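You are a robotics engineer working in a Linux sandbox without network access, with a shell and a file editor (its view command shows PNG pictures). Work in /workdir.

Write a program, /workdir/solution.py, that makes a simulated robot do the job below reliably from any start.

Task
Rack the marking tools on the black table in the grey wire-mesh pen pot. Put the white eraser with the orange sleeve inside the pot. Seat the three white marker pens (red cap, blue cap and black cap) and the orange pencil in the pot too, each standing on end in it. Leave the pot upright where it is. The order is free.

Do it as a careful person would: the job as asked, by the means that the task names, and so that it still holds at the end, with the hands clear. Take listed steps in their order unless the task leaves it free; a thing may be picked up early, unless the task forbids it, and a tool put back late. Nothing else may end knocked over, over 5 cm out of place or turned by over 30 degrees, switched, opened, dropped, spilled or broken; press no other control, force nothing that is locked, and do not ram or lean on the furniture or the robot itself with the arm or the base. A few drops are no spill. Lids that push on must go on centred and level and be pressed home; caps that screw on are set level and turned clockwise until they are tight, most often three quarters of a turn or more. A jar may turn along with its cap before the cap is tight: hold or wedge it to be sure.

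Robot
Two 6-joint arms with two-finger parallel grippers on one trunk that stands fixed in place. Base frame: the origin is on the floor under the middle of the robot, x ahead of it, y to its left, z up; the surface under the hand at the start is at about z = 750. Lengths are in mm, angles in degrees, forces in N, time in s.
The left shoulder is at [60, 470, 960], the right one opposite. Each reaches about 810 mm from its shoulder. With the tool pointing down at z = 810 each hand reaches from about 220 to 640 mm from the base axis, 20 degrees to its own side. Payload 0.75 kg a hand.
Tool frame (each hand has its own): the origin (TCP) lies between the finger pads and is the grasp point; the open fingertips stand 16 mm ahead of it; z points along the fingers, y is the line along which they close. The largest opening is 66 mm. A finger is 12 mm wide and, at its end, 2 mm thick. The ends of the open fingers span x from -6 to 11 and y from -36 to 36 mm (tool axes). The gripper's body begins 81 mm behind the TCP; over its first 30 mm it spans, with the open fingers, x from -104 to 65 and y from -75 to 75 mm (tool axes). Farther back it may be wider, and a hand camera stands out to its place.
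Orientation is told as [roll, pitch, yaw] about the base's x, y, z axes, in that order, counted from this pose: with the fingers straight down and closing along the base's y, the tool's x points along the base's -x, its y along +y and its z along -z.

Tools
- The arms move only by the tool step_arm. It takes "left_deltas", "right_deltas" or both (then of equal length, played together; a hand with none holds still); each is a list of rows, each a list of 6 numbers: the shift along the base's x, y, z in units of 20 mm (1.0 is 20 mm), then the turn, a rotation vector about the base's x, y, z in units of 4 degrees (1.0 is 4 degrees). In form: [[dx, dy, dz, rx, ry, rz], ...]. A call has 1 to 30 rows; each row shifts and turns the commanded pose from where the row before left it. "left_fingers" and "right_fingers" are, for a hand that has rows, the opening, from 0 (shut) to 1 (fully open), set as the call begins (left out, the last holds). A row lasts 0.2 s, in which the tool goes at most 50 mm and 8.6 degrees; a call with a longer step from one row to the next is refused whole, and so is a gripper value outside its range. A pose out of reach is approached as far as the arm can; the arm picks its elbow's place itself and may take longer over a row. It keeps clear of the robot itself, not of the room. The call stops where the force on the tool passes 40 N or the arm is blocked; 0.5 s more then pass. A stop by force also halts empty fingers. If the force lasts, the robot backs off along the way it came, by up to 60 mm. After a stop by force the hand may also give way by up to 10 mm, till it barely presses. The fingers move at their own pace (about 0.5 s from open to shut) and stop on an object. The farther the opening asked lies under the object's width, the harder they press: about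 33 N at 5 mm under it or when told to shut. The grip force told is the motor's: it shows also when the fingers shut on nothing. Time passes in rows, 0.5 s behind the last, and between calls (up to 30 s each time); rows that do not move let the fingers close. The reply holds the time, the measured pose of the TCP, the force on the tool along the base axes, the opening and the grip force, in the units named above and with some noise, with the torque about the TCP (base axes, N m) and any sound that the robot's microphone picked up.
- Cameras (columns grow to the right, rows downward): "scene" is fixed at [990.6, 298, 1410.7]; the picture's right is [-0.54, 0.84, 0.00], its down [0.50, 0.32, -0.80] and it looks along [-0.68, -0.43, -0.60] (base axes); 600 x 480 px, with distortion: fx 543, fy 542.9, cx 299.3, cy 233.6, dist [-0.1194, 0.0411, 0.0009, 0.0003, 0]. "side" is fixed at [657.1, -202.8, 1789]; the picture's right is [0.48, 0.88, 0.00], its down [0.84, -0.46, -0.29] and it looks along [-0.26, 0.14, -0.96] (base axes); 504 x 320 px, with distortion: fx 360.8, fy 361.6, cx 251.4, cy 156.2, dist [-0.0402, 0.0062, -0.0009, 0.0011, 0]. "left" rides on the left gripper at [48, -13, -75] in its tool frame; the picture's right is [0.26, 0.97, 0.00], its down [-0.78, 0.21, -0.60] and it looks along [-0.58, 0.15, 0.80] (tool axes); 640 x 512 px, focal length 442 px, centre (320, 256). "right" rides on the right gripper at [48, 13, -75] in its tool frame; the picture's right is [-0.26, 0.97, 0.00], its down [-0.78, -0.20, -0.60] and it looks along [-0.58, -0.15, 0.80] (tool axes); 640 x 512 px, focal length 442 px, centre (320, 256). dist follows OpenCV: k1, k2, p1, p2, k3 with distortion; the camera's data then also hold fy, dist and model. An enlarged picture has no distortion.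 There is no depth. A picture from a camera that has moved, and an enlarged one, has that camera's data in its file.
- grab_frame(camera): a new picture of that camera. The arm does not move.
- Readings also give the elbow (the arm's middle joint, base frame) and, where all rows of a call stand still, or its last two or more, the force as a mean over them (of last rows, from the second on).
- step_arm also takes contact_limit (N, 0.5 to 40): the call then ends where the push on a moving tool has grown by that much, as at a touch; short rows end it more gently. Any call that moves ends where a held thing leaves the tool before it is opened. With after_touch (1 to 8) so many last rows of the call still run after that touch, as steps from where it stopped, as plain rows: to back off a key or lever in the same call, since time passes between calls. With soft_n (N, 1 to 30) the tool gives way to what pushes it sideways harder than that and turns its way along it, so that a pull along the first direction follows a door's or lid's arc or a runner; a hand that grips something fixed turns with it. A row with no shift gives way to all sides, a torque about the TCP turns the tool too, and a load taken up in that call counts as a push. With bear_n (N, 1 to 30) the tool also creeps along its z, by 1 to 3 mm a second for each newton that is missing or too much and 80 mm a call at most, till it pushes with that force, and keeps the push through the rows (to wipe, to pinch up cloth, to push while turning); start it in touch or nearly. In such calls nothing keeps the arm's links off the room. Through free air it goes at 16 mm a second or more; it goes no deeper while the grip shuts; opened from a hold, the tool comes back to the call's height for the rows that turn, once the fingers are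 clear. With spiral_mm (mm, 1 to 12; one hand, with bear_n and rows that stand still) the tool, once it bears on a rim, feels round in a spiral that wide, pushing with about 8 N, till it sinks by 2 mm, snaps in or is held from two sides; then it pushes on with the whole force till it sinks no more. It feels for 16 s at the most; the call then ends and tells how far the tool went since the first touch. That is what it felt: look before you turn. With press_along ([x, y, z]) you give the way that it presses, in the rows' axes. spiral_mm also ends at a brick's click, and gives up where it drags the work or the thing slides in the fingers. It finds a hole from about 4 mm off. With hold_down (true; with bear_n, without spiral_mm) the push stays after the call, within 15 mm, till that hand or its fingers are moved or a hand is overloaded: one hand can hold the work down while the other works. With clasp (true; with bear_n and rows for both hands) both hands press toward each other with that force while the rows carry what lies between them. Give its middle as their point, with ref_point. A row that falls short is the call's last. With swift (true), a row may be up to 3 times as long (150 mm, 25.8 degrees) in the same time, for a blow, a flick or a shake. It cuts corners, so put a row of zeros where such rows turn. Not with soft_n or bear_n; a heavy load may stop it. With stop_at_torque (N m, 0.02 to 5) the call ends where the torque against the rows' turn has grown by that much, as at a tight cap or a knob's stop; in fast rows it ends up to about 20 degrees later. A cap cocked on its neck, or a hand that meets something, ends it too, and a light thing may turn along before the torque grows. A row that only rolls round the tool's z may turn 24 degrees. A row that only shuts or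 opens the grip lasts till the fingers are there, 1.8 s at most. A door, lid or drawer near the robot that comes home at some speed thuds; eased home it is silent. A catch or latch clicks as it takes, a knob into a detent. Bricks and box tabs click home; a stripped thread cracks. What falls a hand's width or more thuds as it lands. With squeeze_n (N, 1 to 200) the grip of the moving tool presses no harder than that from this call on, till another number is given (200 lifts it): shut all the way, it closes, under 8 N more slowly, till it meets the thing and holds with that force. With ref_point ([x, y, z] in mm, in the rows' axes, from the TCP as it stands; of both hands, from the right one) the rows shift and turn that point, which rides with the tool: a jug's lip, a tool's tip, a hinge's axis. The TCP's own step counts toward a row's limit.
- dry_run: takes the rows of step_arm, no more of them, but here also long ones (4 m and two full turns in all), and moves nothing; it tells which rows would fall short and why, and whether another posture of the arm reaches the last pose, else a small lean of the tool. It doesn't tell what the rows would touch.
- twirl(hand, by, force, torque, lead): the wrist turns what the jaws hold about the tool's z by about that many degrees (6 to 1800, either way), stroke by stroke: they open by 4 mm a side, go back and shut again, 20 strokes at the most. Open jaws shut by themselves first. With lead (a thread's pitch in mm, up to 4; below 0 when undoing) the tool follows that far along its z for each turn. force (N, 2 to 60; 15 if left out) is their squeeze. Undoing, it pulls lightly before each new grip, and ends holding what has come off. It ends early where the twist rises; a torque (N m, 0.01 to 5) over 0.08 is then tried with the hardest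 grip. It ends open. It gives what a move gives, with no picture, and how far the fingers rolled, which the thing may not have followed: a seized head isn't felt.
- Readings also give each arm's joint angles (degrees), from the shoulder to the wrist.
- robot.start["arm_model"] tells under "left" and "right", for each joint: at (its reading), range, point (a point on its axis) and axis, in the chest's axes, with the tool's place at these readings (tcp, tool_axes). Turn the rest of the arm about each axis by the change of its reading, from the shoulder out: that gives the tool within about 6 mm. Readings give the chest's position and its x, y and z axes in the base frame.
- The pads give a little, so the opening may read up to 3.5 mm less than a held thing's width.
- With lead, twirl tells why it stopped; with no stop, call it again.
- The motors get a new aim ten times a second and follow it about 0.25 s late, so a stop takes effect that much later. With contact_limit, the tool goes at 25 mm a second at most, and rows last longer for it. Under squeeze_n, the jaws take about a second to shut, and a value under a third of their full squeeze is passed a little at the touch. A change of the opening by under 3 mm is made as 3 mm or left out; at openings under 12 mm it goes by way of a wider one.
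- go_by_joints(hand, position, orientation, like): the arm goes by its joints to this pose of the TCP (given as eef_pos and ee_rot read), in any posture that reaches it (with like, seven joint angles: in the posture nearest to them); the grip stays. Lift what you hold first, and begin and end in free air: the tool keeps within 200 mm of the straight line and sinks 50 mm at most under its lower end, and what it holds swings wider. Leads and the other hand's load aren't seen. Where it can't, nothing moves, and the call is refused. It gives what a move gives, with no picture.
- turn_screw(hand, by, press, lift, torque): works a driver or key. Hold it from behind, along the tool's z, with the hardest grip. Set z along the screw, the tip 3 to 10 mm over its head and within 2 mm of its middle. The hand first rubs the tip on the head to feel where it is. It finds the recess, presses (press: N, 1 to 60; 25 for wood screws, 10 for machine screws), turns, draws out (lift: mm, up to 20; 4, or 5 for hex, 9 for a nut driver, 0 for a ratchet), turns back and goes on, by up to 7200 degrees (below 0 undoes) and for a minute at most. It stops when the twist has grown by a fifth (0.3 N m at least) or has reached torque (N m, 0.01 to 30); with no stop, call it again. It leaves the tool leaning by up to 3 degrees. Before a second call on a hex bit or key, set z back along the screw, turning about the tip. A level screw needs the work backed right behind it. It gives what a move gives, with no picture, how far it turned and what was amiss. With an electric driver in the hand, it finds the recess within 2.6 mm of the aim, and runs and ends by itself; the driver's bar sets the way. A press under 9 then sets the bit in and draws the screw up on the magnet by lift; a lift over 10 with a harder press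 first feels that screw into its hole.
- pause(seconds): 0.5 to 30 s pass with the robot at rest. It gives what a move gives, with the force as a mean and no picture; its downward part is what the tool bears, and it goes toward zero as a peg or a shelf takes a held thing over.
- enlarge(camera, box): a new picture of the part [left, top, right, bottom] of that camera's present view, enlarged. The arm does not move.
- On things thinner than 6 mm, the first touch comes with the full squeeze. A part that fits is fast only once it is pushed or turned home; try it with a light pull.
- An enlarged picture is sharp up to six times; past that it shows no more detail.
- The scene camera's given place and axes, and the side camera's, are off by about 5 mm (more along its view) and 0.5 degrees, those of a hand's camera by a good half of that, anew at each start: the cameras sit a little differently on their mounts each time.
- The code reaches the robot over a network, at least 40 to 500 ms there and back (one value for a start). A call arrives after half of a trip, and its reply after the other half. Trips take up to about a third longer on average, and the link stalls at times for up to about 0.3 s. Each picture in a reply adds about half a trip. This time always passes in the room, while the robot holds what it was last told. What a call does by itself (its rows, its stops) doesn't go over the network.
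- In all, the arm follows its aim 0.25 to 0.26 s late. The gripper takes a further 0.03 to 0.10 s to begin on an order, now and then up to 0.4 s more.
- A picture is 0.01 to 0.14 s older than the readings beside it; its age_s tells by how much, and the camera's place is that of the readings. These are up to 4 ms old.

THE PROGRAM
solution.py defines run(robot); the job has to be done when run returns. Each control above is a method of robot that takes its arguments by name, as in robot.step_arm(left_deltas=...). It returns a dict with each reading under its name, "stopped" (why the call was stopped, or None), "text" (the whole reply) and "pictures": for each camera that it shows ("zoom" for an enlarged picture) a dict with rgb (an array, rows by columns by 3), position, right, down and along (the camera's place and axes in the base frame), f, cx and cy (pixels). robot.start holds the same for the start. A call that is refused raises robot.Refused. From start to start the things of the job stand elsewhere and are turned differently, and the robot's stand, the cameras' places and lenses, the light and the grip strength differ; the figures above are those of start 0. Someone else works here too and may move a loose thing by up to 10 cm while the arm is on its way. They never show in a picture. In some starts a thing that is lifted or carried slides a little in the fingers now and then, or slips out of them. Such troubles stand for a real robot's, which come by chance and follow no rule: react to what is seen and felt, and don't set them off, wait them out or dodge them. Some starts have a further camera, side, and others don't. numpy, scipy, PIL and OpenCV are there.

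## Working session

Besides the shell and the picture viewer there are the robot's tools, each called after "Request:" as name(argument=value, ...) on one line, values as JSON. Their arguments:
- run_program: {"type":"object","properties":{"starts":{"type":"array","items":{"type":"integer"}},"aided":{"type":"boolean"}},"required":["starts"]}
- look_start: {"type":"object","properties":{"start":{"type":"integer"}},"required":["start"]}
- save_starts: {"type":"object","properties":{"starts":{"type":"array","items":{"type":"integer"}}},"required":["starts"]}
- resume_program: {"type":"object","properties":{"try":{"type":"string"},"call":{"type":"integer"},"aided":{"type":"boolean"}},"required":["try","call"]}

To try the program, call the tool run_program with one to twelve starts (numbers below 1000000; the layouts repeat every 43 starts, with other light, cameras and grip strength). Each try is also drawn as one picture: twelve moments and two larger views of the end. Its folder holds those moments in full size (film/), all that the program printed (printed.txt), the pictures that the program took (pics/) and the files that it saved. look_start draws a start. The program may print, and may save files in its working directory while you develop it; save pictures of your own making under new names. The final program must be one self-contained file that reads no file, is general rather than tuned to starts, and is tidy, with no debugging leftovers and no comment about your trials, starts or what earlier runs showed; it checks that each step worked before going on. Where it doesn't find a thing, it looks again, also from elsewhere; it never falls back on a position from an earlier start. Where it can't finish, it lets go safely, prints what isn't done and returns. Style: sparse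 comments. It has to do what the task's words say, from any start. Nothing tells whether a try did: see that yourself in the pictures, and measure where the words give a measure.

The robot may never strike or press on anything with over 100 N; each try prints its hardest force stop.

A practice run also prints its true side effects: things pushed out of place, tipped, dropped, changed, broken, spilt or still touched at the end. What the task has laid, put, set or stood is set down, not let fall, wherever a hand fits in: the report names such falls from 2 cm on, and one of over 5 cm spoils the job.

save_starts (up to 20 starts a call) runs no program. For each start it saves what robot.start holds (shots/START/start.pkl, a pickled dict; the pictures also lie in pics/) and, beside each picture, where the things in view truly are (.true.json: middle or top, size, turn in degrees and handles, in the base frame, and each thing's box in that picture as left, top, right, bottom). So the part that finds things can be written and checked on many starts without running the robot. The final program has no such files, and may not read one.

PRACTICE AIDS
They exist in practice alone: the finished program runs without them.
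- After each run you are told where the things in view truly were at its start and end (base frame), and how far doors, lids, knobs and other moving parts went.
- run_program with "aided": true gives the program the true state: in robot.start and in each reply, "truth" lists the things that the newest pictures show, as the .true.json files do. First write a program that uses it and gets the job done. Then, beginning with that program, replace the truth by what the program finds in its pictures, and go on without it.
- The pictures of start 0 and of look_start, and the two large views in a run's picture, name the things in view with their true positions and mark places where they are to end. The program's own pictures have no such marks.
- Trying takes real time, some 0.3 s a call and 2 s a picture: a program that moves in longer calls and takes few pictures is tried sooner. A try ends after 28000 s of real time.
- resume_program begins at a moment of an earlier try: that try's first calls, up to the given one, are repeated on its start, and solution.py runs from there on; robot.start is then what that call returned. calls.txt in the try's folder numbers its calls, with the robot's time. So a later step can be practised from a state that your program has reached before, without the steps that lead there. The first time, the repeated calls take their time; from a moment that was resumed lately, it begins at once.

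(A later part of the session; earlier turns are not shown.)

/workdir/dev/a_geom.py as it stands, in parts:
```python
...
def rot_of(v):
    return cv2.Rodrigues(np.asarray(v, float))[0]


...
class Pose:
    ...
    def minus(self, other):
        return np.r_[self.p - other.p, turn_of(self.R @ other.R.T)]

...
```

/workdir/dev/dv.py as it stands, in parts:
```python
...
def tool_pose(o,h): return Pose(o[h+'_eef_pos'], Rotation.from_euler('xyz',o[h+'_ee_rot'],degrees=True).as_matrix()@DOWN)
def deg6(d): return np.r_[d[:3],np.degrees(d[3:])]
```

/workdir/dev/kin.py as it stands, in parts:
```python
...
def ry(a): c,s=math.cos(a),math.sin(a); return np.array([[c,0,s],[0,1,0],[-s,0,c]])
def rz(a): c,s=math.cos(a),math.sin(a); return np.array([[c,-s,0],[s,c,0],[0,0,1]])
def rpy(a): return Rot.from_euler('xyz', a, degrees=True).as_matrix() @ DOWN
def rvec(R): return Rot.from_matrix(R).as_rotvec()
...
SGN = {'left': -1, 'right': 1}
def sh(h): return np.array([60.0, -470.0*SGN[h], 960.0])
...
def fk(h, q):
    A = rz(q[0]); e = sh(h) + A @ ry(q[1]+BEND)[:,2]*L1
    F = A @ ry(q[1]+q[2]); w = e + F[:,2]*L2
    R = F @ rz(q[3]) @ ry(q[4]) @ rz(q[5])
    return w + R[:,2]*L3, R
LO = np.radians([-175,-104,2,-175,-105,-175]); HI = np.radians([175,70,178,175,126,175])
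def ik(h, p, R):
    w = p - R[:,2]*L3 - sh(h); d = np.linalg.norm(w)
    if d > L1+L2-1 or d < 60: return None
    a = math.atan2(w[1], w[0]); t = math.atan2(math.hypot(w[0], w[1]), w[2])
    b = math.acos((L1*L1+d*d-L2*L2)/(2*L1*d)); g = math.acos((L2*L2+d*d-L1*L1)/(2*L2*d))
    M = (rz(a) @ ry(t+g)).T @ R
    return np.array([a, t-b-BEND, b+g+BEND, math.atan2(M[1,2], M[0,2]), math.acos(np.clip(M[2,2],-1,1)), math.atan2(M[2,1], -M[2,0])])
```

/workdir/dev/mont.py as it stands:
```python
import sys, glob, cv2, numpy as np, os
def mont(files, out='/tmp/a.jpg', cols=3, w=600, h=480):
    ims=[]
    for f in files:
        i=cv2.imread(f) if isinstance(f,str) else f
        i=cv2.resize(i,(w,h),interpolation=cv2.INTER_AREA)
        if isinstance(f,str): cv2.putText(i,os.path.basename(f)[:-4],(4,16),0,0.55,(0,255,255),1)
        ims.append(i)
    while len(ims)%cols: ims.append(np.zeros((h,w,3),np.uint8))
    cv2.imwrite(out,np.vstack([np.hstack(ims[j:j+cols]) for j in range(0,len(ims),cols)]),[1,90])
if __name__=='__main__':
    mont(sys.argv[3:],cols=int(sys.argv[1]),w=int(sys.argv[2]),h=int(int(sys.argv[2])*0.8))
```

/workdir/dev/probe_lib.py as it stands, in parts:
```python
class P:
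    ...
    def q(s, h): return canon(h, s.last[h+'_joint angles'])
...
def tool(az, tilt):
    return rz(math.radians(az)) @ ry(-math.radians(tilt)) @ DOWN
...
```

```bash
cd /workdir; python3 -c "
import pickle
s=pickle.load(open('shots/3/start.pkl','rb'))
for k,v in s.items():
    if k=='pictures':
        for c,p in v.items(): print(c,{a:b for a,b in p.items() if a!='rgb'})
    else: print(k,v)
"; tail -30 runs/007_start22/printed.txt; ls runs/007_start22 runs/007_start22/*/ | head -60
```

```text
stopped None
text t: 0.0
left_eef_pos: [293.2, 412.4, 1113.4]
left_ee_rot: [0.1, 0.3, -0.1]
left_ft_force: [-0.8, -0.4, -0.5]
left_ft_torque: [0.03, 0.02, 0.01]
left_gripper_width: 65.9
left_finger_force: 0.0
left_joint angles: [13.9, -21.4, 0.0, 101.4, 0.0, 100.4, 13.8]
left_elbow: [7.9, 483.0, 1261.2]
right_eef_pos: [396.3, -470.1, 1036.6]
right_ee_rot: [0.0, 0.5, 0.1]
right_ft_force: [-0.1, 0.1, -0.6]
right_ft_torque: [-0.01, -0.03, -0.01]
right_gripper_width: 65.9
right_finger_force: 0.0
right_joint angles: [0.0, -3.9, 0.0, 99.0, 0.0, 85.4, -0.2]
right_elbow: [99.1, -470.1, 1263.1]
chest position: [-0.1, -0.1, 959.9]
chest axes: [[1.0, 0.0, 0.0], [0.0, 1.0, 0.0], [0.0, 0.0, 1.0]]
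t 0.0
left_eef_pos [293.2, 412.4, 1113.4]
left_ee_rot [0.1, 0.3, -0.1]
left_ft_force [-0.8, -0.4, -0.5]
left_ft_torque [0.03, 0.02, 0.01]
left_gripper_width 65.9
left_finger_force 0.0
left_joint angles [13.9, -21.4, 0.0, 101.4, 0.0, 100.4, 13.8]
left_elbow [7.9, 483.0, 1261.2]
right_eef_pos [396.3, -470.1, 1036.6]
right_ee_rot [0.0, 0.5, 0.1]
right_ft_force [-0.1, 0.1, -0.6]
right_ft_torque [-0.01, -0.03, -0.01]
right_gripper_width 65.9
right_finger_force 0.0
right_joint angles [0.0, -3.9, 0.0, 99.0, 0.0, 85.4, -0.2]
right_elbow [99.1, -470.1, 1263.1]
chest position [-0.1, -0.1, 959.9]
chest axes [[1.0, 0.0, 0.0], [0.0, 1.0, 0.0], [0.0, 0.0, 1.0]]
scene {'position': array([ 975.1, -324.3, 1581.6]), 'right': array([0.3956, 0.9184, 0.    ]), 'down': array([ 0.6115, -0.2634, -0.7461]), 'along': array([-0.6853,  0.2951, -0.6658]), 'f': 432.0, 'cx': 299.3, 'cy': 233.6, 'fy': 431.9, 'dist': array([-0.1194,  0.0411,  0.0009,  0.0003,  0.    ]), 'model': 'radial', 'age_s': 0.028}
right {'position': array([ 348.8, -456.4, 1111.8]), 'right': array([ 0.2538,  0.9673, -0.0032]), 'down': array([ 0.7809, -0.2029,  0.5906]), 'along': array([ 0.5707, -0.1524, -0.8069]), 'f': 441.9, 'cx': 320.0, 'cy': 256.0, 'age_s': 0.019}
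left {'position': array([ 244.9,  400.1, 1188. ]), 'right': array([-0.2547,  0.967 ,  0.0022]), 'down': array([0.7786, 0.2037, 0.5936]), 'along': array([ 0.5735,  0.1529, -0.8048]), 'f': 441.9, 'cx': 320.0, 'cy': 256.0, 'age_s': 0.051}
side {'position': array([ 195.9, -386. , 1835.6]), 'right': array([ 0.985 , -0.1726,  0.    ]), 'down': array([-0.1424, -0.8126, -0.5651]), 'along': array([ 0.0975,  0.5566, -0.825 ]), 'f': 419.3, 'cx': 251.4, 'cy': 156.2, 'fy': 420.2, 'dist': array([-0.0402,  0.0062, -0.0009,  0.0011,  0.    ]), 'model': 'radial', 'age_s': 0.017}
arm_model {'left': {'at': [13.89, -21.38, 0.0, 101.37, -0.02, 100.36, 13.77], 'range': [[-175.0, 175.0], [-104.0, 70.0], [0.0, 0.0], [2.0, 178.0], [-175.0, 175.0], [-105.0, 126.0], [-175.0, 175.0]], 'point': [[60.0, 470.0, -48.0], [60.0, 470.0, 0.0], [60.0, 470.0, 0.0], [7.7, 482.9, 301.1], [198.9, 435.7, 335.8], [294.5, 412.0, 353.2], [293.9, 412.2, 248.5]], 'axis': [[0.0, 0.0, -1.0], [0.24, 0.9708, 0.0], [0.0, 0.0, 0.0], [0.24, 0.9708, 0.0], [-0.956, 0.2364, -0.1738], [0.24, 0.9708, 0.0003], [0.0059, -0.0018, 1.0]], 'slides': [False, False, False, False, False, False, False], 'tcp': [293.4, 412.4, 153.5], 'tool_axes': [[-1.0, 0.0012, 0.0051], [0.0012, 1.0, 0.0018], [-0.0051, 0.0018, -1.0]]}, 'right': {'at': [0.01, -3.87, 0.0, 99.0, -0.02, 85.41, -0.16], 'range': [[-175.0, 175.0], [-104.0, 70.0], [0.0, 0.0], [2.0, 178.0], [-175.0, 175.0], [-105.0, 126.0], [-175.0, 175.0]], 'point': [[60.0, -470.0, -48.1], [60.0, -470.0, 0.0], [60.0, -470.0, 0.0], [99.1, -470.0, 303.3], [298.3, -470.0, 285.5], [397.9, -469.9, 276.5], [397.0, -470.0, 171.8]], 'axis': [[0.0, 0.0, 1.0], [-0.0002, 1.0, 0.0], [0.0, 0.0, 0.0], [-0.0002, 1.0, 0.0], [0.996, 0.0002, -0.0894], [-0.0002, 1.0, -0.0003], [-0.0093, -0.0003, -1.0]], 'slides': [False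, False, False, False, False, False, False], 'tcp': [396.2, -470.0, 76.8], 'tool_axes': [[-1.0, -0.0023, 0.0085], [-0.0023, 1.0, -0.0003], [-0.0085, -0.0003, -1.0]]}}
left t 19.4 cmd [ 520.   50. 1010.] off [ -1.7   0.4 -26.3] [ 1.5  2.4 -0.8] F [1.0, -0.3, -8.8] w 66.0 None []
left t 20.8 cmd [520.  50. 950.] off [-1.7  0.8  5. ] [-0.3  0.5 -0.7] F [2.7, -2.9, 5.8] w 66.0 None []
left t 22.2 cmd [ 520.   50. 1010.] off [ -2.4   0.4 -25.9] [ 1.2  2.4 -0.9] F [-0.5, -0.3, -7.8] w 66.0 None []
left t 23.2 cmd [ 520.   50. 1010.] off [ -2.1   0.3 -24.9] [ 1.2  2.4 -0.9] F [-0.2, -0.9, -9.0] w 66.0 None []
left t 24.6 cmd [520.  50. 950.] off [-1.  -0.1  5.3] [-0.6  0.5 -0.7] F [2.6, -1.5, 6.7] w 66.0 None []
left t 26.0 cmd [ 520.   50. 1010.] off [ -1.4  -0.8 -25.9] [ 1.2  2.4 -0.9] F [0.5, -1.2, -7.2] w 66.0 None []
left t 27.0 cmd [ 520.   50. 1010.] off [ -1.   -0.8 -24.9] [ 1.2  2.4 -0.9] F [0.7, -0.7, -8.8] w 66.0 None []
left t 28.4 cmd [520.  50. 950.] off [-0.9  0.   4. ] [-0.5  0.5 -0.8] F [1.7, -2.3, 5.9] w 66.0 None []
tiny turn
left t 29.8 cmd [ 520.   50. 1010.] off [ -1.1   0.  -28. ] [ 1.5  2.7 -1. ] F [1.5, -0.7, -8.9] w 66.0 None []
left t 30.8 cmd [ 520.   50. 1010.] off [ -0.2   0.7 -25.1] [ 1.   2.1 -0.5] F [-0.6, 1.8, -7.7] w 66.0 None []
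left t 32.1 cmd [520.  50. 950.] off [-1.1  1.8  5.3] [-0.4  0.6 -0.4] F [2.7, -2.8, 5.6] w 66.0 None []
left t 33.5 cmd [ 520.   50. 1010.] off [ -0.9  -0.1 -26.7] [ 1.2  2.4 -0.8] F [0.3, 0.1, -8.8] w 66.0 None []
left t 34.5 cmd [ 520.   50. 1010.] off [ -1.   0. -23.] [ 1.1  2.4 -0.9] F [-1.4, 1.2, -7.2] w 66.0 None []
left t 35.9 cmd [520.  50. 950.] off [-2.2  0.6  4.7] [-0.5  0.6 -0.9] F [1.0, -2.4, 6.4] w 66.0 None []
left t 37.3 cmd [ 520.   50. 1010.] off [ -0.9   1.6 -27. ] [ 1.3  2.5 -0.5] F [0.3, 0.3, -8.6] w 66.0 None []
left t 38.3 cmd [ 520.   50. 1010.] off [ -0.6   1.  -21.9] [ 1.1  2.2 -0.5] F [-2.3, 3.1, -7.4] w 66.0 None []
left t 39.7 cmd [520.  50. 950.] off [-0.4  0.7  4.8] [-0.4  0.6 -0.4] F [2.5, -2.1, 6.7] w 66.0 None []
roll
left t 45.1 cmd [520.  50. 950.] off [-1.4  2.1 -1.7] [1.  1.6 0.9] F [-12.0, 17.4, -1.4] w 66.0 None []
left t 50.5 cmd [520.  50. 950.] off [ -1.8  -0.1 -22.5] [ 1.3  2.  -1.1] F [16.1, -15.1, -2.9] w 66.0 None []
left t 55.9 cmd [520.  50. 950.] off [-1.3  2.5 -1.8] [1.  1.6 1.1] F [-12.7, 16.4, -1.2] w 66.0 None []
left t 61.3 cmd [520.  50. 950.] off [ -2.    0.4 -22.1] [ 1.3  2.  -1.3] F [16.2, -14.8, -2.2] w 66.0 None []
left t 66.7 cmd [520.  50. 950.] off [-1.6  2.4 -2.2] [1.2 1.6 1.1] F [-9.3, 12.8, -0.2] w 66.0 None []
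left t 72.4 cmd [520.  50. 950.] off [ -3.2   0.  -22. ] [ 1.4  2.1 -0.9] F [16.0, -15.7, -1.8] w 66.0 None []
slow roll
left t 86.0 cmd [520.  50. 950.] off [-0.9  3.5 -1.8] [1.1 1.7 1.1] F [-8.7, 10.7, 1.2] w 66.0 None []
left t 99.6 cmd [520.  50. 950.] off [ -2.4   0.1 -22.7] [ 1.2  2.2 -1.1] F [16.6, -14.3, -1.5] w 66.0 None []
left t 113.2 cmd [520.  50. 950.] off [-0.9  3.2 -1.8] [1.4 1.7 1. ] F [-11.8, 16.5, -1.3] w 66.0 None []
left t 126.8 cmd [520.  50. 950.] off [ -1.5  -0.5 -23. ] [ 1.2  2.2 -0.9] F [13.8, -12.2, -2.5] w 66.0 None []
runs/007_start22:
calls.txt
film
film.png
pics
printed.txt
solution.py

runs/007_start22/film/:
00_0s.png
01_13s.png
02_25s.png
03_36s.png
04_51s.png
05_61s.png
06_67s.png
07_79s.png
08_93s.png
09_106s.png
10_120s.png
11_127s.png

runs/007_start22/pics/:
000_left.json
000_left.png
000_right.json
000_right.png
000_scene.json
000_scene.png
000_side.json
000_side.png
```

```bash
cd /workdir/dev; cat > t12.py <<'EOF'
for f in ('a_geom','b_view','c_model','dv'): exec(open(f+'.py').read())
import kin
np.set_printoptions(precision=2)
def arms(h,q):
    # horizontal levers: elbow, wrist, hand direction ; per joint torque for unit masses
    A=kin.rz(q[0]); s=kin.sh(h); e=s+A@kin.ry(q[1]+kin.BEND)[:,2]*306; F=A@kin.ry(q[1]+q[2]); w=e+F[:,2]*300
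    G=F@kin.rz(q[3]); R=G@kin.ry(q[4])@kin.rz(q[5])
    ax=[UP,A[:,1],A[:,1],F[:,2],G[:,1],R[:,2]]
    t=lambda a,d: a@np.cross(d,-UP)
    return np.array([[t(ax[i],e-s)*(i<2)/300,t(ax[i],w-e)*(i<3)/300,t(ax[i],R[:,2]),t(ax[i],R[:,0])] for i in range(6)])
for run in ('006_start22','006_start27'):
  log=pickle.load(open(f'../runs/{run}/log.pkl','rb'))
  for h in HANDS:
    D=[];prev=None
    for e in log:
        if len(e)==4 and h+'_deltas' in e[1]:
            qc=e[3]; T=tool_pose(e[2],h); qm=kin.ik(h,T.p,T.R)
            if prev is not None and not e[2]['stopped']: D.append((np.degrees(qm-qc),np.degrees(qc-prev),arms(h,qm)))
            prev=qc
    print(run,h,len(D))
    for j in range(6):
        S=[d for d in D if abs(d[1][j])>4 and abs(d[0][j])<5]
        A=np.array([np.r_[d[2][j],np.sign(d[1][j]),1] for d in S]); y=np.array([d[0][j] for d in S])
        x=np.linalg.solve(A.T@A+np.eye(6)*.01,A.T@y); print('  ',j,len(S),x,'res',np.std(A@x-y).round(2))
EOF
python3 t12.py
```

```text
006_start22 left 47
   0 17 [ 0.    0.    0.    0.   -0.1   0.01] res 0.35
   1 17 [ 3.54 -5.13 -1.3  -0.08 -1.13  5.07] res 0.92
   2 17 [ 0.   -1.01  2.97 -1.24 -0.13 -1.4 ] res 1.31
   3 17 [ 0.    0.    0.92  1.14 -0.28 -0.02] res 0.68
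   4 14 [ 0.    0.   -6.33  0.25 -0.95  3.05] res 0.91
   5 12 [ 0.    0.    0.    7.36 -0.15 -0.15] res 0.91
006_start22 right 47
   0 15 [ 0.    0.    0.    0.   -0.24 -0.19] res 0.47
   1 18 [-0.43  2.4   0.48  0.33 -1.01 -1.38] res 0.7
   2 21 [ 0.   -0.54 -1.85 -0.51 -0.65 -0.28] res 1.39
   3 12 [ 0.    0.    0.49  1.08 -0.65 -0.42] res 0.43
   4 16 [ 0.    0.    4.79 -0.34 -0.06  0.8 ] res 1.37
   5 15 [ 0.    0.   -0.   20.06  0.19  0.19] res 0.98
006_start27 left 45
   0 13 [ 0.    0.    0.    0.   -0.27  0.09] res 0.56
   1 17 [-0.28  4.31 -2.54  1.41 -0.65 -2.31] res 0.65
   2 20 [ 0.    3.26  2.09 -0.93 -0.21 -4.41] res 1.64
   3 10 [ 0.    0.    1.34  0.6  -0.01 -0.15] res 0.82
   4 18 [ 0.    0.    0.04  0.95 -0.31  1.46] res 1.51
   5 16 [ 0.    0.   -0.   10.78 -0.05 -0.05] res 1.1
006_start27 right 47
   0 19 [ 0.    0.    0.    0.   -0.27 -0.18] res 0.39
   1 19 [-0.08  2.86 -1.   -0.08 -0.79 -1.33] res 0.44
   2 20 [ 0.   -0.77  1.83 -0.02 -0.29 -1.22] res 0.73
   3 17 [ 0.    0.    1.54  0.93 -0.21 -0.15] res 0.29
   4 17 [ 0.    0.   -3.29 -0.87 -0.09  2.66] res 0.73
   5 8 [ 0.    0.   -0.   12.64 -0.07 -0.07] res 1.04
```

```bash
cd /workdir/dev; cat > p5.py <<'EOF'
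def run(robot):
    rng=np.random.default_rng(3); last=robot.start; log=[]
    rd=lambda h:(np.array(last[h+'_eef_pos'],float), rpy(last[h+'_ee_rot']))
    cmd={h:rd(h) for h in SGN}
    def go(h,q1):
        nonlocal last
        q0=ik(h,*cmd[h])
        for n in range(1,200):
            ps=[fk(h,q0+(q1-q0)*i/n) for i in range(n+1)]
            if all(np.linalg.norm(a[0]-b[0])<35 and np.linalg.norm(rvec(a[1]@b[1].T))<.125 for a,b in zip(ps,ps[1:])): break
        ps[0]=cmd[h]
        for i in range(0,n,30):
            part=ps[i:i+31]
            rows=[[float(x) for x in np.r_[(b[0]-a[0])/20,np.degrees(rvec(b[1]@a[1].T))/4]] for a,b in zip(part,part[1:])]
            last=robot.step_arm(**{h+'_deltas':rows}); cmd[h]=part[-1]
            if last['stopped']:
                print(h,last['text']); cmd[h]=rd(h); log.append((h,None,None,None,None)); return
        log.append((h,q1,ik(h,*rd(h)),q1-q0,last[h+'_ft_force']))
    for h in SGN: go(h,ik(h,np.array([280,-500.*SGN[h],1080]),tool(0,0)))
    for h in SGN:
        k=0
        while k<45:
            p=np.r_[rng.uniform(300,650),-SGN[h]*rng.uniform(-100,450),rng.uniform(930,1000)]
            az0=math.degrees(math.atan2(*(p-sh(h))[[1,0]]))
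            if k%9<5: R=tool(az0+rng.uniform(-90,90),rng.uniform(10,50))
            else: R=tool(az0+rng.choice([-1,1])*rng.uniform(25,70),rng.uniform(40,70))@rz(math.pi)
            q=ik(h,p,R)
            if q is None or np.any(q<LO+.2) or np.any(q>HI-.15) or q[4]<.45 or q[2]<.7: continue
            q0=ik(h,*cmd[h])
            if min(fk(h,q0+(q-q0)*t)[0][2] for t in np.linspace(0,1,10))<915: continue
            go(h,q); k+=1
            if k%3==0:
                go(h,ik(h,*cmd[h])+np.radians(rng.choice([-1,1],6)*4*np.array([1,.8,.8,1,1,1])))
        go(h,ik(h,np.array([280,-500.*SGN[h],1080]),tool(0,0)))
    pickle.dump(log,open('log.pkl','wb'))
EOF
cat kin.py probe_lib.py p5.py > ../solution.py
```

```text
(no output)
```

Request:
run_program(starts=[0,22])

```text
start 0: the program ran to its end; ended at 406 s after 129 calls; force stops 0; side effects: none; picture: runs/008_start0/film.png
truly, at the start (base frame, mm): eraser middle [585.0, -126.0, 756.0], turned 102.0 degrees; pen pot middle [500.0, -124.0, 799.0], turned -90.0 degrees; marker pen middle [499.0, 140.0, 759.0], turned -84.0 degrees; marker pen middle [400.0, -8.0, 759.0], turned 166.0 degrees; marker pen middle [492.0, -416.0, 759.0], turned 19.0 degrees; orange pencil middle [360.0, -92.0, 753.0], turned 20.0 degrees; white tailor's chalk middle [350.0, -324.0, 753.0], turned -90.0 degrees
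truly, at the end (base frame, mm): eraser middle [585.0, -126.0, 756.0], turned 102.0 degrees; pen pot middle [500.0, -124.0, 799.0], turned -90.0 degrees; marker pen middle [499.0, 140.0, 759.0], turned -84.0 degrees; marker pen middle [400.0, -8.0, 759.0], turned 166.0 degrees; marker pen middle [492.0, -416.0, 759.0], turned 19.0 degrees; orange pencil middle [360.0, -92.0, 753.0], turned 20.0 degrees; white tailor's chalk middle [350.0, -324.0, 753.0], turned -90.0 degrees

start 22: the program ran to its end; ended at 398 s after 129 calls; force stops 0; side effects: none; picture: runs/008_start22/film.png
truly, at the start (base frame, mm): eraser middle [537.0, -218.0, 756.0], turned 128.0 degrees; pen pot middle [455.0, 41.0, 799.0], turned -165.0 degrees; marker pen middle [589.0, 213.0, 759.0], turned -51.0 degrees; marker pen middle [295.0, 225.0, 759.0], turned 8.0 degrees; marker pen middle [421.0, -145.0, 759.0], turned -123.0 degrees; orange pencil middle [291.0, -14.0, 753.0], turned 55.0 degrees; white tailor's chalk middle [330.0, -150.0, 753.0], turned -90.0 degrees
truly, at the end (base frame, mm): eraser middle [537.0, -218.0, 756.0], turned 128.0 degrees; pen pot middle [455.0, 41.0, 799.0], turned -165.0 degrees; marker pen middle [589.0, 213.0, 759.0], turned -51.0 degrees; marker pen middle [295.0, 225.0, 759.0], turned 8.0 degrees; marker pen middle [421.0, -145.0, 759.0], turned -123.0 degrees; orange pencil middle [291.0, -14.0, 753.0], turned 55.0 degrees
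```

```bash
cd /workdir/dev; cat > t13.py <<'EOF'
exec(open('t12.py').read().split('for run in')[0])
for run in ('008_start0','008_start22'):
  log=pickle.load(open(f'../runs/{run}/log.pkl','rb'))
  for h in HANDS:
    D=[(np.degrees(e[2]-e[1]),np.degrees(e[3]),arms(h,e[2])) for e in log if e[0]==h and e[1] is not None]
    print(run,h,len(D))
    for j in range(6):
        S=[d for d in D if abs(d[1][j])>3]
        A=np.array([np.r_[d[2][j],np.sign(d[1][j]),np.sign(d[1][j])*abs(d[2][j]@[1,.7,.25,-.03])] for d in S]); y=np.array([d[0][j] for d in S])
        x=np.linalg.solve(A.T@A+np.eye(6)*.01,A.T@y); print('  ',j,len(S),x,'res',np.std(A@x-y).round(2))
EOF
python3 t13.py
```

```text
008_start0 left 62
   0 59 [ 0.    0.    0.    0.   -0.12  0.  ] res 0.5
   1 57 [ 1.44 -0.08 -1.77  0.08 -1.03 -0.08] res 0.83
   2 61 [ 0.   -1.06  1.82 -0.76 -2.76  3.09] res 1.35
   3 59 [ 0.    0.    2.94  1.17 -0.79  3.29] res 1.7
   4 58 [ 0.    0.    1.5  -0.26 -0.21  0.7 ] res 1.73
   5 57 [ 0.    0.   -0.    9.84  0.53 -1.53] res 2.6
008_start0 right 62
   0 54 [ 0.   0.   0.   0.  -0.2  0. ] res 0.41
   1 58 [ 0.67  0.23 -0.32  0.38 -0.87 -0.14] res 0.46
   2 60 [ 0.   -0.42  0.72 -1.14 -1.85  1.81] res 0.84
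   3 57 [ 0.    0.    2.4   2.25 -0.92  3.92] res 1.01
   4 54 [ 0.    0.    0.06  0.13 -0.52  5.18] res 0.89
   5 61 [ 0.    0.   -0.    4.13  0.   -2.97] res 2.07
008_start22 left 62
   0 59 [ 0.    0.    0.    0.   -0.14  0.  ] res 0.48
   1 57 [ 1.47  0.13 -1.09  0.07 -0.56 -0.46] res 0.66
   2 61 [ 0.   -1.01  1.28 -0.85 -1.92  1.92] res 1.05
   3 59 [ 0.    0.    2.71  1.59 -0.64  2.33] res 1.43
   4 58 [ 0.    0.    1.28  0.04 -0.15 -0.22] res 1.46
   5 57 [ 0.    0.    0.   11.76  0.41 -1.77] res 2.32
008_start22 right 62
   0 54 [ 0.    0.    0.    0.   -0.18  0.  ] res 0.47
   1 58 [ 0.64  0.33 -0.77  0.47 -0.47 -0.4 ] res 0.6
   2 60 [ 0.   -0.94  0.94 -1.14 -1.46  1.18] res 1.09
   3 57 [ 0.    0.    2.84  1.73 -1.13  5.53] res 1.22
   4 54 [ 0.    0.   -0.41 -1.01 -0.74  8.82] res 1.41
   5 61 [ 0.    0.    0.    5.72 -0.28 -1.63] res 2.24
```

```bash
cd /workdir/dev; cat > t14.py <<'EOF'
exec(open('t12.py').read().split('for run in')[0])
np.set_printoptions(precision=1)
log=pickle.load(open(f'../runs/008_start0/log.pkl','rb'))
h='left'
for e in log:
    if e[0]==h:
        C=Pose(*kin.fk(h,e[1])); M=Pose(*kin.fk(h,e[2])); d=M.minus(C)
        print(np.degrees(e[1]).round(),np.degrees(e[2]-e[1]),np.sign(e[3]).astype(int),deg6(d),np.degrees(C.R.T@d[3:]))
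EOF
python3 t14.py; sed -n 1,12p ../runs/008_start0/calls.txt | cut -c1-400
```

```text
[  8. -26. 111.   0.  95.   8.] [ 1.1  1.3 -2.2 -1.   1.8  0.8] [ 1 -1  1  1 -1  1] [ 3.1  1.2  6.2 -1.1  0.8  0.1] [ 1.1  0.8 -0.1]
[-60.  23.  73.   4.  71. -17.] [ 0.6 -1.5  1.7 -1.3  0.3  0.9] [-1  1 -1  1 -1 -1] [-3.5  8.3  2.8 -0.   1.2 -0.1] [ 0.9  0.9 -0.1]
[-42.  23.  82.  12.  65. -50.] [ 0.  -1.5  0.8 -0.8 -0.1  0.9] [ 1 -1  1  1 -1 -1] [-4.2  0.5  7.9 -0.9 -0.  -0.7] [1.  0.1 0.5]
[-43.   5. 112.  29.  28. -43.] [ 0.6  0.4 -0.1 -3.7  0.5  3.6] [-1 -1  1  1 -1  1] [-1.6  2.  -5.7  0.2  1.9 -0.2] [ 0.5  1.8 -0.1]
[-39.   8. 116.  25.  24. -39.] [ 0.6 -2.1  0.6 -3.4  0.1  4.1] [ 1  1  1 -1 -1  1] [-2.6  2.8 11.3 -0.9 -0.2 -0.8] [ 1.1 -0.5  0.2]
[-18. -11. 128.  10.  38. -22.] [ 0.8 -0.2 -0.6 -2.7  0.8  3.2] [ 1 -1  1 -1  1  1] [ 0.  -0.7  3.4 -0.9  0.5 -0.8] [1.2 0.5 0.3]
[-55.  48.  45.  35.  65. -63.] [ 0.3 -2.4  3.8 -0.5 -2.   0.4] [-1  1 -1  1  1 -1] [-2.8  4.2  3.  -0.3  0.3 -1.1] [1.  0.3 0.7]
[-47.  25.  89.  69.  72.  72.] [-0.1  2.  -2.2 -2.5  1.8  2.5] [ 1 -1  1  1  1  1] [ -1.3  -2.1 -11.    1.2   2.8   1.3] [ 2.2 -1.7  1.7]
[-43.  22.  92.  65.  68.  68.] [-0.4  2.  -2.1 -1.9  2.4  2.8] [ 1 -1  1 -1 -1 -1] [-1.8 -2.4 -8.4  2.   2.7  0.9] [ 2.5 -0.8  2.2]
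[-62.   2. 116.  47.  49.  94.] [ 0.3  1.4 -2.3 -2.2  3.6  2.7] [-1 -1  1 -1 -1  1] [ 2.3  3.3 -0.8  2.8  1.4  1.5] [ 3.  -1.6  0.6]
[-59.  36.  65.  51.  55. 104.] [-0.3  0.7 -2.4 -2.   3.2  2.2] [ 1  1 -1  1  1  1] [-3.   0.8  1.6  1.3  1.4  1.1] [ 1.6 -1.5  0.3]
[-29.  21.  92.  62.  44.  93.] [-0.4  2.2 -2.2 -3.   3.   3.5] [ 1 -1  1  1 -1 -1] [ -0.9  -0.9 -12.8   1.8   3.2   1.1] [ 2.5 -2.4  1.6]
[-25.  24.  89.  58.  40.  89.] [-0.3 -0.3 -1.1 -3.1  3.1  3.8] [ 1  1 -1 -1 -1 -1] [-5.   1.8  3.2  1.3  2.1  0.8] [ 2.1 -1.3  0.9]
[-20.  11.  98. -29.  71.  94.] [ 0.2  2.5 -2.8  0.6  3.3 -0.6] [ 1 -1  1 -1  1  1] [ 2.8  1.  -4.1  1.1  2.7 -0.9] [ 2.9  0.4 -0.5]
[-12.  10. 107. -35.  58.  91.] [ 0.2  1.7 -1.7  0.6  3.7 -0.7] [ 1 -1  1 -1 -1 -1] [-4.  -0.2 -3.5  0.2  3.3 -1.4] [ 3.5  0.5 -0.5]
[ -9.  10. 111. -56.  58. 105.] [ 0.2  1.3 -1.6  1.5  3.1 -1.8] [ 1  1  1 -1 -1  1] [-2.8  0.2 -1.8  0.1  2.6 -1.5] [ 2.9  0.4 -0.9]
[ -5.   7. 108. -52.  54. 101.] [ 0.4  1.7 -0.5  0.4  3.3 -0.5] [ 1 -1 -1  1 -1 -1] [ -7.1  -0.8 -10.1  -0.6   3.6  -1.7] [ 3.8  0.1 -1.4]
[-35.  16.  82.  16.  83. -99.] [-0.1 -1.1  0.6  0.3 -0.1  0.4] [-1  1 -1  1  1 -1] [-2.2  2.2  5.6 -0.  -0.5 -0.5] [ 0.6 -0.3  0.3]
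[-14.   9. 105.   7.  50. -22.] [ 0.6  0.8 -0.5 -1.7  1.1  1.6] [ 1 -1  1 -1 -1  1] [-1.8  0.3 -4.6 -0.7  1.7 -0.2] [0.6 1.8 0. ]
[   2.   12.  102.  -40.   36. -120.] [-0.7 -1.3  0.   4.6  0.8 -4.3] [ 1  1 -1 -1 -1 -1] [-5.7 -0.5  5.4  1.6  0.9  0.2] [ 0.8 -1.6  0.5]
[  -2.    9.  105.  -36.   40. -124.] [-0.3  0.9 -0.7  3.4  0.6 -3.7] [-1 -1  1  1  1 -1] [-0.2  2.8 -7.5  1.2  2.   1. ] [ 0.5 -2.3 -1. ]
[-48.  30.  83.  57.  46.  95.] [-0.1 -0.1 -1.6 -3.1  2.9  2.7] [-1  1 -1  1  1  1] [-2.4  3.3  4.1  0.7  1.6  1.6] [ 1.8 -1.6 -0.4]
[-42.  32.  68.  44.  62. 104.] [-0.2  0.4 -1.8 -1.3  3.   1.9] [ 1  1 -1 -1  1  1] [-3.8  1.1  3.1  1.1  1.6  0.7] [ 1.6 -1.2  0.6]
[  1.  -7. 130. -68.  31. -88.] [-1.  -0.5 -0.9  6.6 -0.4 -6.8] [ 1 -1  1 -1 -1 -1] [-2.  -0.8  0.1  1.6  1.7  0.2] [ 0.3 -2.3  0.1]
[  5. -10. 134. -64.  35. -92.] [-0.9 -0.3 -0.9  4.4 -0.8 -5.4] [ 1 -1  1  1  1 -1] [0.8 0.2 1.6 1.1 1.2 0.8] [ 0.8 -1.5 -0.5]
[-13.   7. 104.  10.  38. -17.] [ 0.8 -1.2  0.4 -2.6  0.7  2.1] [-1  1 -1  1  1  1] [-4.7  2.6  4.9 -1.3  0.4  0. ] [ 1.   0.4 -0.7]
[-45.  30.  73.  26.  42. -40.] [ 0.7 -1.3  1.3 -2.1 -0.5  2. ] [-1  1 -1  1  1 -1] [-2.   4.8  3.8 -0.6  0.7 -0.6] [ 1.   0.4 -0. ]
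[-40.  44.  43.   9.  83. -43.] [ 0.1 -1.9  3.  -0.5 -1.6  0.6] [ 1  1 -1 -1  1 -1] [-3.7  1.6  3.1 -0.6 -0.1 -0.8] [ 0.7 -0.1  0.6]
[-36.  41.  46.  13.  87. -47.] [-0.   1.   1.1 -0.7 -1.1  0.5] [ 1 -1  1  1  1 -1] [ -1.5  -2.3 -16.6   0.2   1.4  -0.7] [-0.2  1.3  0.9]
[-58.  33.  56.  -7.  71.  21.] [ 0.6  2.1 -1.  -1.4  1.7  0.1] [-1 -1  1 -1 -1  1] [  0.1   1.6 -16.8   1.7   2.7   0.2] [ 2.1  2.2 -1. ]
[-35.  42.  44. -28.  78.  63.] [ 0.3  1.8 -3.9 -0.5  3.9 -1.3] [ 1  1 -1 -1  1  1] [-1.3  1.1  3.1  0.5  1.9 -0.5] [ 1.9  0.3 -0.6]
[-59.   2. 112.  47.  71.  75.] [ 0.5  1.4 -2.3 -2.4  2.9  2.1] [-1 -1  1  1 -1  1] [-1.1  1.4 -0.9  1.5  2.5  1.8] [ 3.1 -1.5  0.4]
[-55.   5. 109.  51.  75.  71.] [ 0.  -0.8 -0.9 -2.   2.   2.7] [ 1  1 -1  1  1 -1] [-5.3  2.8  5.9  0.6  1.9  0.4] [ 1.4 -1.2  0.9]
[-53.   8. 102.  38.  45. 117.] [-0.6 -0.1 -1.7 -1.3  4.3  1.4] [ 1  1 -1 -1 -1  1] [-4.1  3.5  6.   1.9  1.1  1.2] [ 2.1 -1.5  0.2]
[  9.  21.  95. -53.  43. -98.] [-0.5 -1.3  0.4  3.4 -0.1 -3.1] [ 1  1 -1 -1 -1 -1] [-5.1  0.3  3.5  1.5  0.9  0.3] [ 0.6 -1.6  0.2]
[  3.  22.  92. -66.  57. -82.] [ 0.  -1.6  1.1  2.  -1.2 -2.5] [-1  1 -1 -1  1  1] [-4.2  4.5  2.1  1.3  1.   1.6] [ 1.2 -1.6 -1. ]
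[  7.  25.  88. -70.  61. -78.] [-0.4 -1.8  1.2  2.  -1.4 -2.4] [ 1  1 -1 -1  1  1] [-5.   0.4  2.9  1.4  1.1  1.2] [ 0.9 -1.8 -0.7]
[-11.  32.  71.  15.  58. -40.] [ 0.7 -1.4  1.5 -1.4 -0.1  1.3] [-1  1 -1  1 -1  1] [-5.6  4.1  3.4 -0.9  0.5 -0.2] [ 0.7  0.8 -0.1]
[-42.  17.  81.  10.  73. -51.] [ 0.1  1.5 -0.9 -0.4  0.2  0.1] [-1 -1  1 -1  1 -1] [ 2.5 -2.4 -8.   0.3  0.9  0.1] [-0.4  0.9 -0. ]
[-33. -19. 138.  48.  39. -77.] [-0.  -0.8 -0.9 -2.5  1.   3.2] [ 1 -1  1  1 -1 -1] [-1.4 -1.4  5.7  0.   0.6 -0.6] [0.3 0.6 0.6]
[-37. -15. 135.  52.  35. -73.] [ 0.8 -2.5  0.4 -3.6  0.5  3.9] [-1  1 -1  1 -1  1] [-5.6  6.   7.3 -0.8  0.5  0.1] [ 0.5  0.5 -0.6]
[-23.  29.  74. -49.  78.  96.] [ 0.3  0.4 -1.5  0.5  2.9 -1.6] [ 1  1 -1 -1  1  1] [-3.   3.6  4.2  0.7  1.8 -0.9] [ 2.   0.1 -0.8]
[-17. -19. 131.   8.  61. -50.] [ 0.3 -0.5 -0.7 -1.   1.2  1.2] [ 1 -1  1  1 -1 -1] [-1.1 -1.1  5.1 -0.6  0.4 -0.3] [0.4 0.6 0.3]
[-11.   1. 121. -68.  38. -83.] [-0.7 -1.9  0.3  4.3 -0.5 -4.5] [ 1  1 -1 -1 -1 -1] [-6.6  0.7  5.4  1.6  0.4  0.2] [ 0.4 -1.5  0.3]
[ -7.   5. 124. -72.  34. -87.] [-1.  -2.3 -0.6  5.  -0.7 -5.9] [ 1  1  1 -1 -1 -1] [-2.1 -1.8 13.1  1.2 -0.2  0.3] [ 1.  -0.6  0.5]
[-31.  26. 100. -81.  62. -60.] [-0.  -2.4  2.1  0.8 -2.  -1.7] [-1  1 -1 -1  1  1] [-2.6  5.5  4.   1.6  0.   1.8] [ 1.5 -1.5 -1. ]
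[-50.  32.  72. -55.  58. -95.] [-0.2 -1.2  1.2  1.4 -0.6 -1.6] [-1  1 -1  1 -1 -1] [-1.6  3.8  2.   1.1 -0.2  0.9] [ 0.6 -1.  -0.7]
[-13. -11. 135. -55.  37. -94.] [-1.1 -0.4 -1.1  4.5  0.6 -6. ] [ 1 -1  1  1 -1  1] [-1.9 -1.8  2.9  1.1  1.4  0.5] [-0.1 -1.7 -0.7]
[-17.  -7. 131. -59.  33. -98.] [-0.6 -2.1  0.1  5.9  0.3 -6.4] [-1  1 -1 -1 -1 -1] [-6.3  3.6  5.6  1.6  0.5  0.5] [ 0.7 -1.6 -0.1]
[ -1.  37.  66. -46.  66.  83.] [ 0.2  0.1 -0.9 -0.1  2.3 -1.5] [ 1  1 -1  1  1  1] [-3.9 -0.5  3.6 -0.7  1.8 -0.3] [ 1.7 -0.  -1.2]
[-55.  46.  52.  18.  47. -29.] [ 0.4 -1.1  1.5 -2.  -0.   1.9] [-1  1 -1  1 -1 -1] [-3.   4.1  1.   0.1  1.1 -0.8] [1.  1.  0.3]
[-16.  16.  93. -11.  54.  32.] [ 0.4  1.6 -0.9 -1.6  1.7  1.2] [ 1 -1  1 -1  1  1] [-1.2 -1.2 -8.8 -0.6  2.4 -0.5] [ 2.1  1.3 -0.3]
[-12.  13.  89. -15.  50.  36.] [ 0.4  1.7  0.2 -1.6  2.2  1.1] [ 1 -1 -1 -1 -1  1] [ -6.2  -0.3 -19.   -0.4   4.   -0.8] [ 2.9  2.8 -0.7]
[-54.  23.  77. -10.  58.  25.] [ 0.8 -0.5  0.3 -2.   1.2  1.4] [-1  1 -1  1  1 -1] [-1.2  4.6  3.1 -0.4  1.6 -0.3] [ 1.6  0.  -0.4]
[  2.  43.  51. -29.  77.  75.] [ 0.2  1.2 -2.8 -0.3  3.2 -1.2] [ 1  1 -1 -1  1  1] [-1.7  0.   3.1 -0.6  1.7 -0.3] [ 1.7  0.1 -0.6]
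[-27.  38.  62. -48.  73. -92.] [-0.1  1.3  0.5  1.5 -0.3 -1.2] [-1 -1  1 -1 -1 -1] [  0.2   3.1 -18.8   2.2   1.5   0.7] [-0.8 -1.8 -2. ]
[-23.  35.  65. -44.  69. -88.] [-0.5  1.   0.6  1.2 -0.3 -2. ] [ 1 -1  1  1 -1  1] [ -3.1  -0.6 -16.2   1.8   2.2   0.9] [-1.3 -1.5 -2.2]
[-49.  25.  86. -61.  50. -91.] [-0.3  1.1 -0.2  2.6 -0.5 -2.6] [-1 -1  1 -1 -1 -1] [  1.1   1.2 -14.8   2.7   0.5   0.7] [-0.1 -2.5 -1.4]
[-35.  47.  54. -52.  74. -89.] [-0.5 -1.9  2.3  1.  -1.5 -1.5] [ 1  1 -1  1  1  1] [-4.2  0.6  3.6  1.1 -0.   1.4] [ 0.8 -1.1 -1.2]
[-33.  33.  71. -54.  67. -90.] [-0.5  1.2 -0.3  2.  -0.2 -1.9] [ 1 -1  1 -1 -1 -1] [ -1.1  -0.1 -15.    2.5   1.    0.3] [-0.7 -2.2 -1.4]
[-37.  36.  74. -58.  71. -86.] [-0.2 -1.9  0.7  1.6 -1.1 -2.1] [-1  1  1 -1  1  1] [ 1.1  2.3  8.9  1.2 -1.   1.5] [ 1.6 -1.3 -0.6]
[  8. -26. 111.   0.  95.   8.] [ 0.9  1.2 -2.2 -1.4  1.4  0.5] [ 1 -1  1  1  1  1] [ 4.5 -0.6  7.  -1.4  0.2  0.3] [ 1.4  0.2 -0.3]
1 4.5 s step_arm
2 7.2 s step_arm
3 12.0 s step_arm
4 14.3 s step_arm
5 16.4 s step_arm
6 17.8 s step_arm
7 20.0 s step_arm
8 23.4 s step_arm
9 28.9 s step_arm
10 30.2 s step_arm
11 32.4 s step_arm
12 35.0 s step_arm
```

```bash
cd /workdir/dev; cat > t15.py <<'EOF'
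exec(open('t12.py').read().split('for run in')[0])
from scipy.optimize import least_squares
for run in ('008_start0','008_start22'):
  log=pickle.load(open(f'../runs/{run}/log.pkl','rb'))
  s=pickle.load(open(f'../shots/{run.split("start")[1]}/start.pkl','rb'))
  for h in HANDS:
    E=[e for e in log if e[0]==h and e[1] is not None]
    AR=[arms(h,e[2]) for e in E]
    def solve(x,show=False):
        Y=[]
        for e in E:
            p,R=kin.fk(h,e[1]); Y.append(np.degrees(e[2]-kin.ik(h,p+x[:3],R@rot_of(np.radians(x[3:])))))
        Y=np.array(Y); out=[]
        for j in range(6):
            S=[i for i,e in enumerate(E) if abs(e[3][j])>rad(3)]
            A=np.array([np.r_[AR[i][j],np.sign(E[i][3][j])] for i in S]); y=Y[S,j]
            c=np.linalg.solve(A.T@A+np.eye(5)*.01,A.T@y); out.append(A@c-y)
            if show: print('  ',j,c,'res',np.std(out[-1]).round(2))
        return np.concatenate(out)
    x=least_squares(solve,np.zeros(6),diff_step=None,x_scale=1).x
    print(run,h,x,s[h+'_eef_pos'],s[h+'_ee_rot']); solve(x,True)
EOF
python3 t15.py
```

```text
008_start0 left [-0.93  0.81 11.77  1.31 -0.6  -0.07] [289.0, 26.6, 1076.7] [0.6, 0.4, -0.1]
   0 [ 0.    0.    0.    0.   -0.22] res 0.13
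   1 [ 1.04  0.7   0.13  0.15 -1.17] res 0.24
   2 [ 0.    0.45  0.09 -0.17 -0.55] res 0.37
   3 [ 0.    0.    0.43 -0.01 -0.28] res 0.21
   4 [ 0.    0.    0.34  0.27 -0.3 ] res 0.25
   5 [ 0.    0.    0.   -0.18 -0.23] res 0.27
008_start0 right [-1.25 -1.03  6.96 -0.63 -1.07 -0.01] [387.5, -272.8, 1071.5] [-0.2, 0.5, 0.0]
   0 [ 0.    0.    0.    0.   -0.24] res 0.16
   1 [ 0.74  0.85  0.46 -0.03 -1.08] res 0.19
   2 [ 0.    0.22  0.22  0.08 -0.44] res 0.3
   3 [ 0.    0.    0.41 -0.03 -0.26] res 0.22
   4 [ 0.    0.    0.2  -0.09 -0.25] res 0.22
   5 [ 0.    0.   -0.   -0.34 -0.28] res 0.3
008_start22 left [ 0.15 -0.07  8.88  1.07 -0.79 -0.28] [324.1, 142.9, 1033.9] [0.6, 0.4, -0.1]
   0 [ 0.    0.    0.    0.   -0.19] res 0.14
   1 [ 1.22  0.49  0.41  0.04 -1.15] res 0.29
   2 [ 0.    0.5  -0.16  0.02 -0.57] res 0.36
   3 [ 0.    0.    0.51 -0.08 -0.24] res 0.21
   4 [ 0.    0.    0.32 -0.08 -0.32] res 0.24
   5 [ 0.    0.    0.    1.02 -0.25] res 0.3
008_start22 right [-1.44 -0.88  9.75 -1.08 -0.83  0.06] [338.1, -104.3, 1032.9] [-0.7, 0.3, 0.1]
   0 [ 0.    0.    0.    0.   -0.23] res 0.14
   1 [ 0.78  0.81  0.57  0.09 -0.99] res 0.24
   2 [ 0.    0.27 -0.21 -0.1  -0.49] res 0.35
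   3 [ 0.    0.    0.5  -0.11 -0.23] res 0.23
   4 [ 0.    0.    0.29 -0.08 -0.26] res 0.23
   5 [ 0.    0.   -0.    0.63 -0.36] res 0.28
```

```bash
cd /workdir/dev; ls ../runs/005_start0/pics ../runs/004_start0/pics | head -60; python3 mont.py 3 600 ../runs/005_start0/pics/*zoom*.png
```

```text
../runs/004_start0/pics:
000_left.json
000_left.png
000_right.json
000_right.png
000_scene.json
000_scene.png
000_side.json
000_side.png
002_left.json
002_left.png
005_left.json
005_left.png
007_left.json
007_left.png
008_zoom.json
008_zoom.png
009_zoom.json
009_zoom.png
012_left.json
012_left.png
014_left.json
014_left.png
015_zoom.json
015_zoom.png
018_zoom.json
018_zoom.png
019_left.json
019_left.png
021_left.json
021_left.png
024_zoom.json
024_zoom.png
025_left.json
025_left.png
028_right.json
028_right.png
029_zoom.json
029_zoom.png

../runs/005_start0/pics:
000_left.json
000_left.png
000_right.json
000_right.png
000_scene.json
000_scene.png
000_side.json
000_side.png
005_zoom.json
005_zoom.png
010_zoom.json
010_zoom.png
014_zoom.json
014_zoom.png
```

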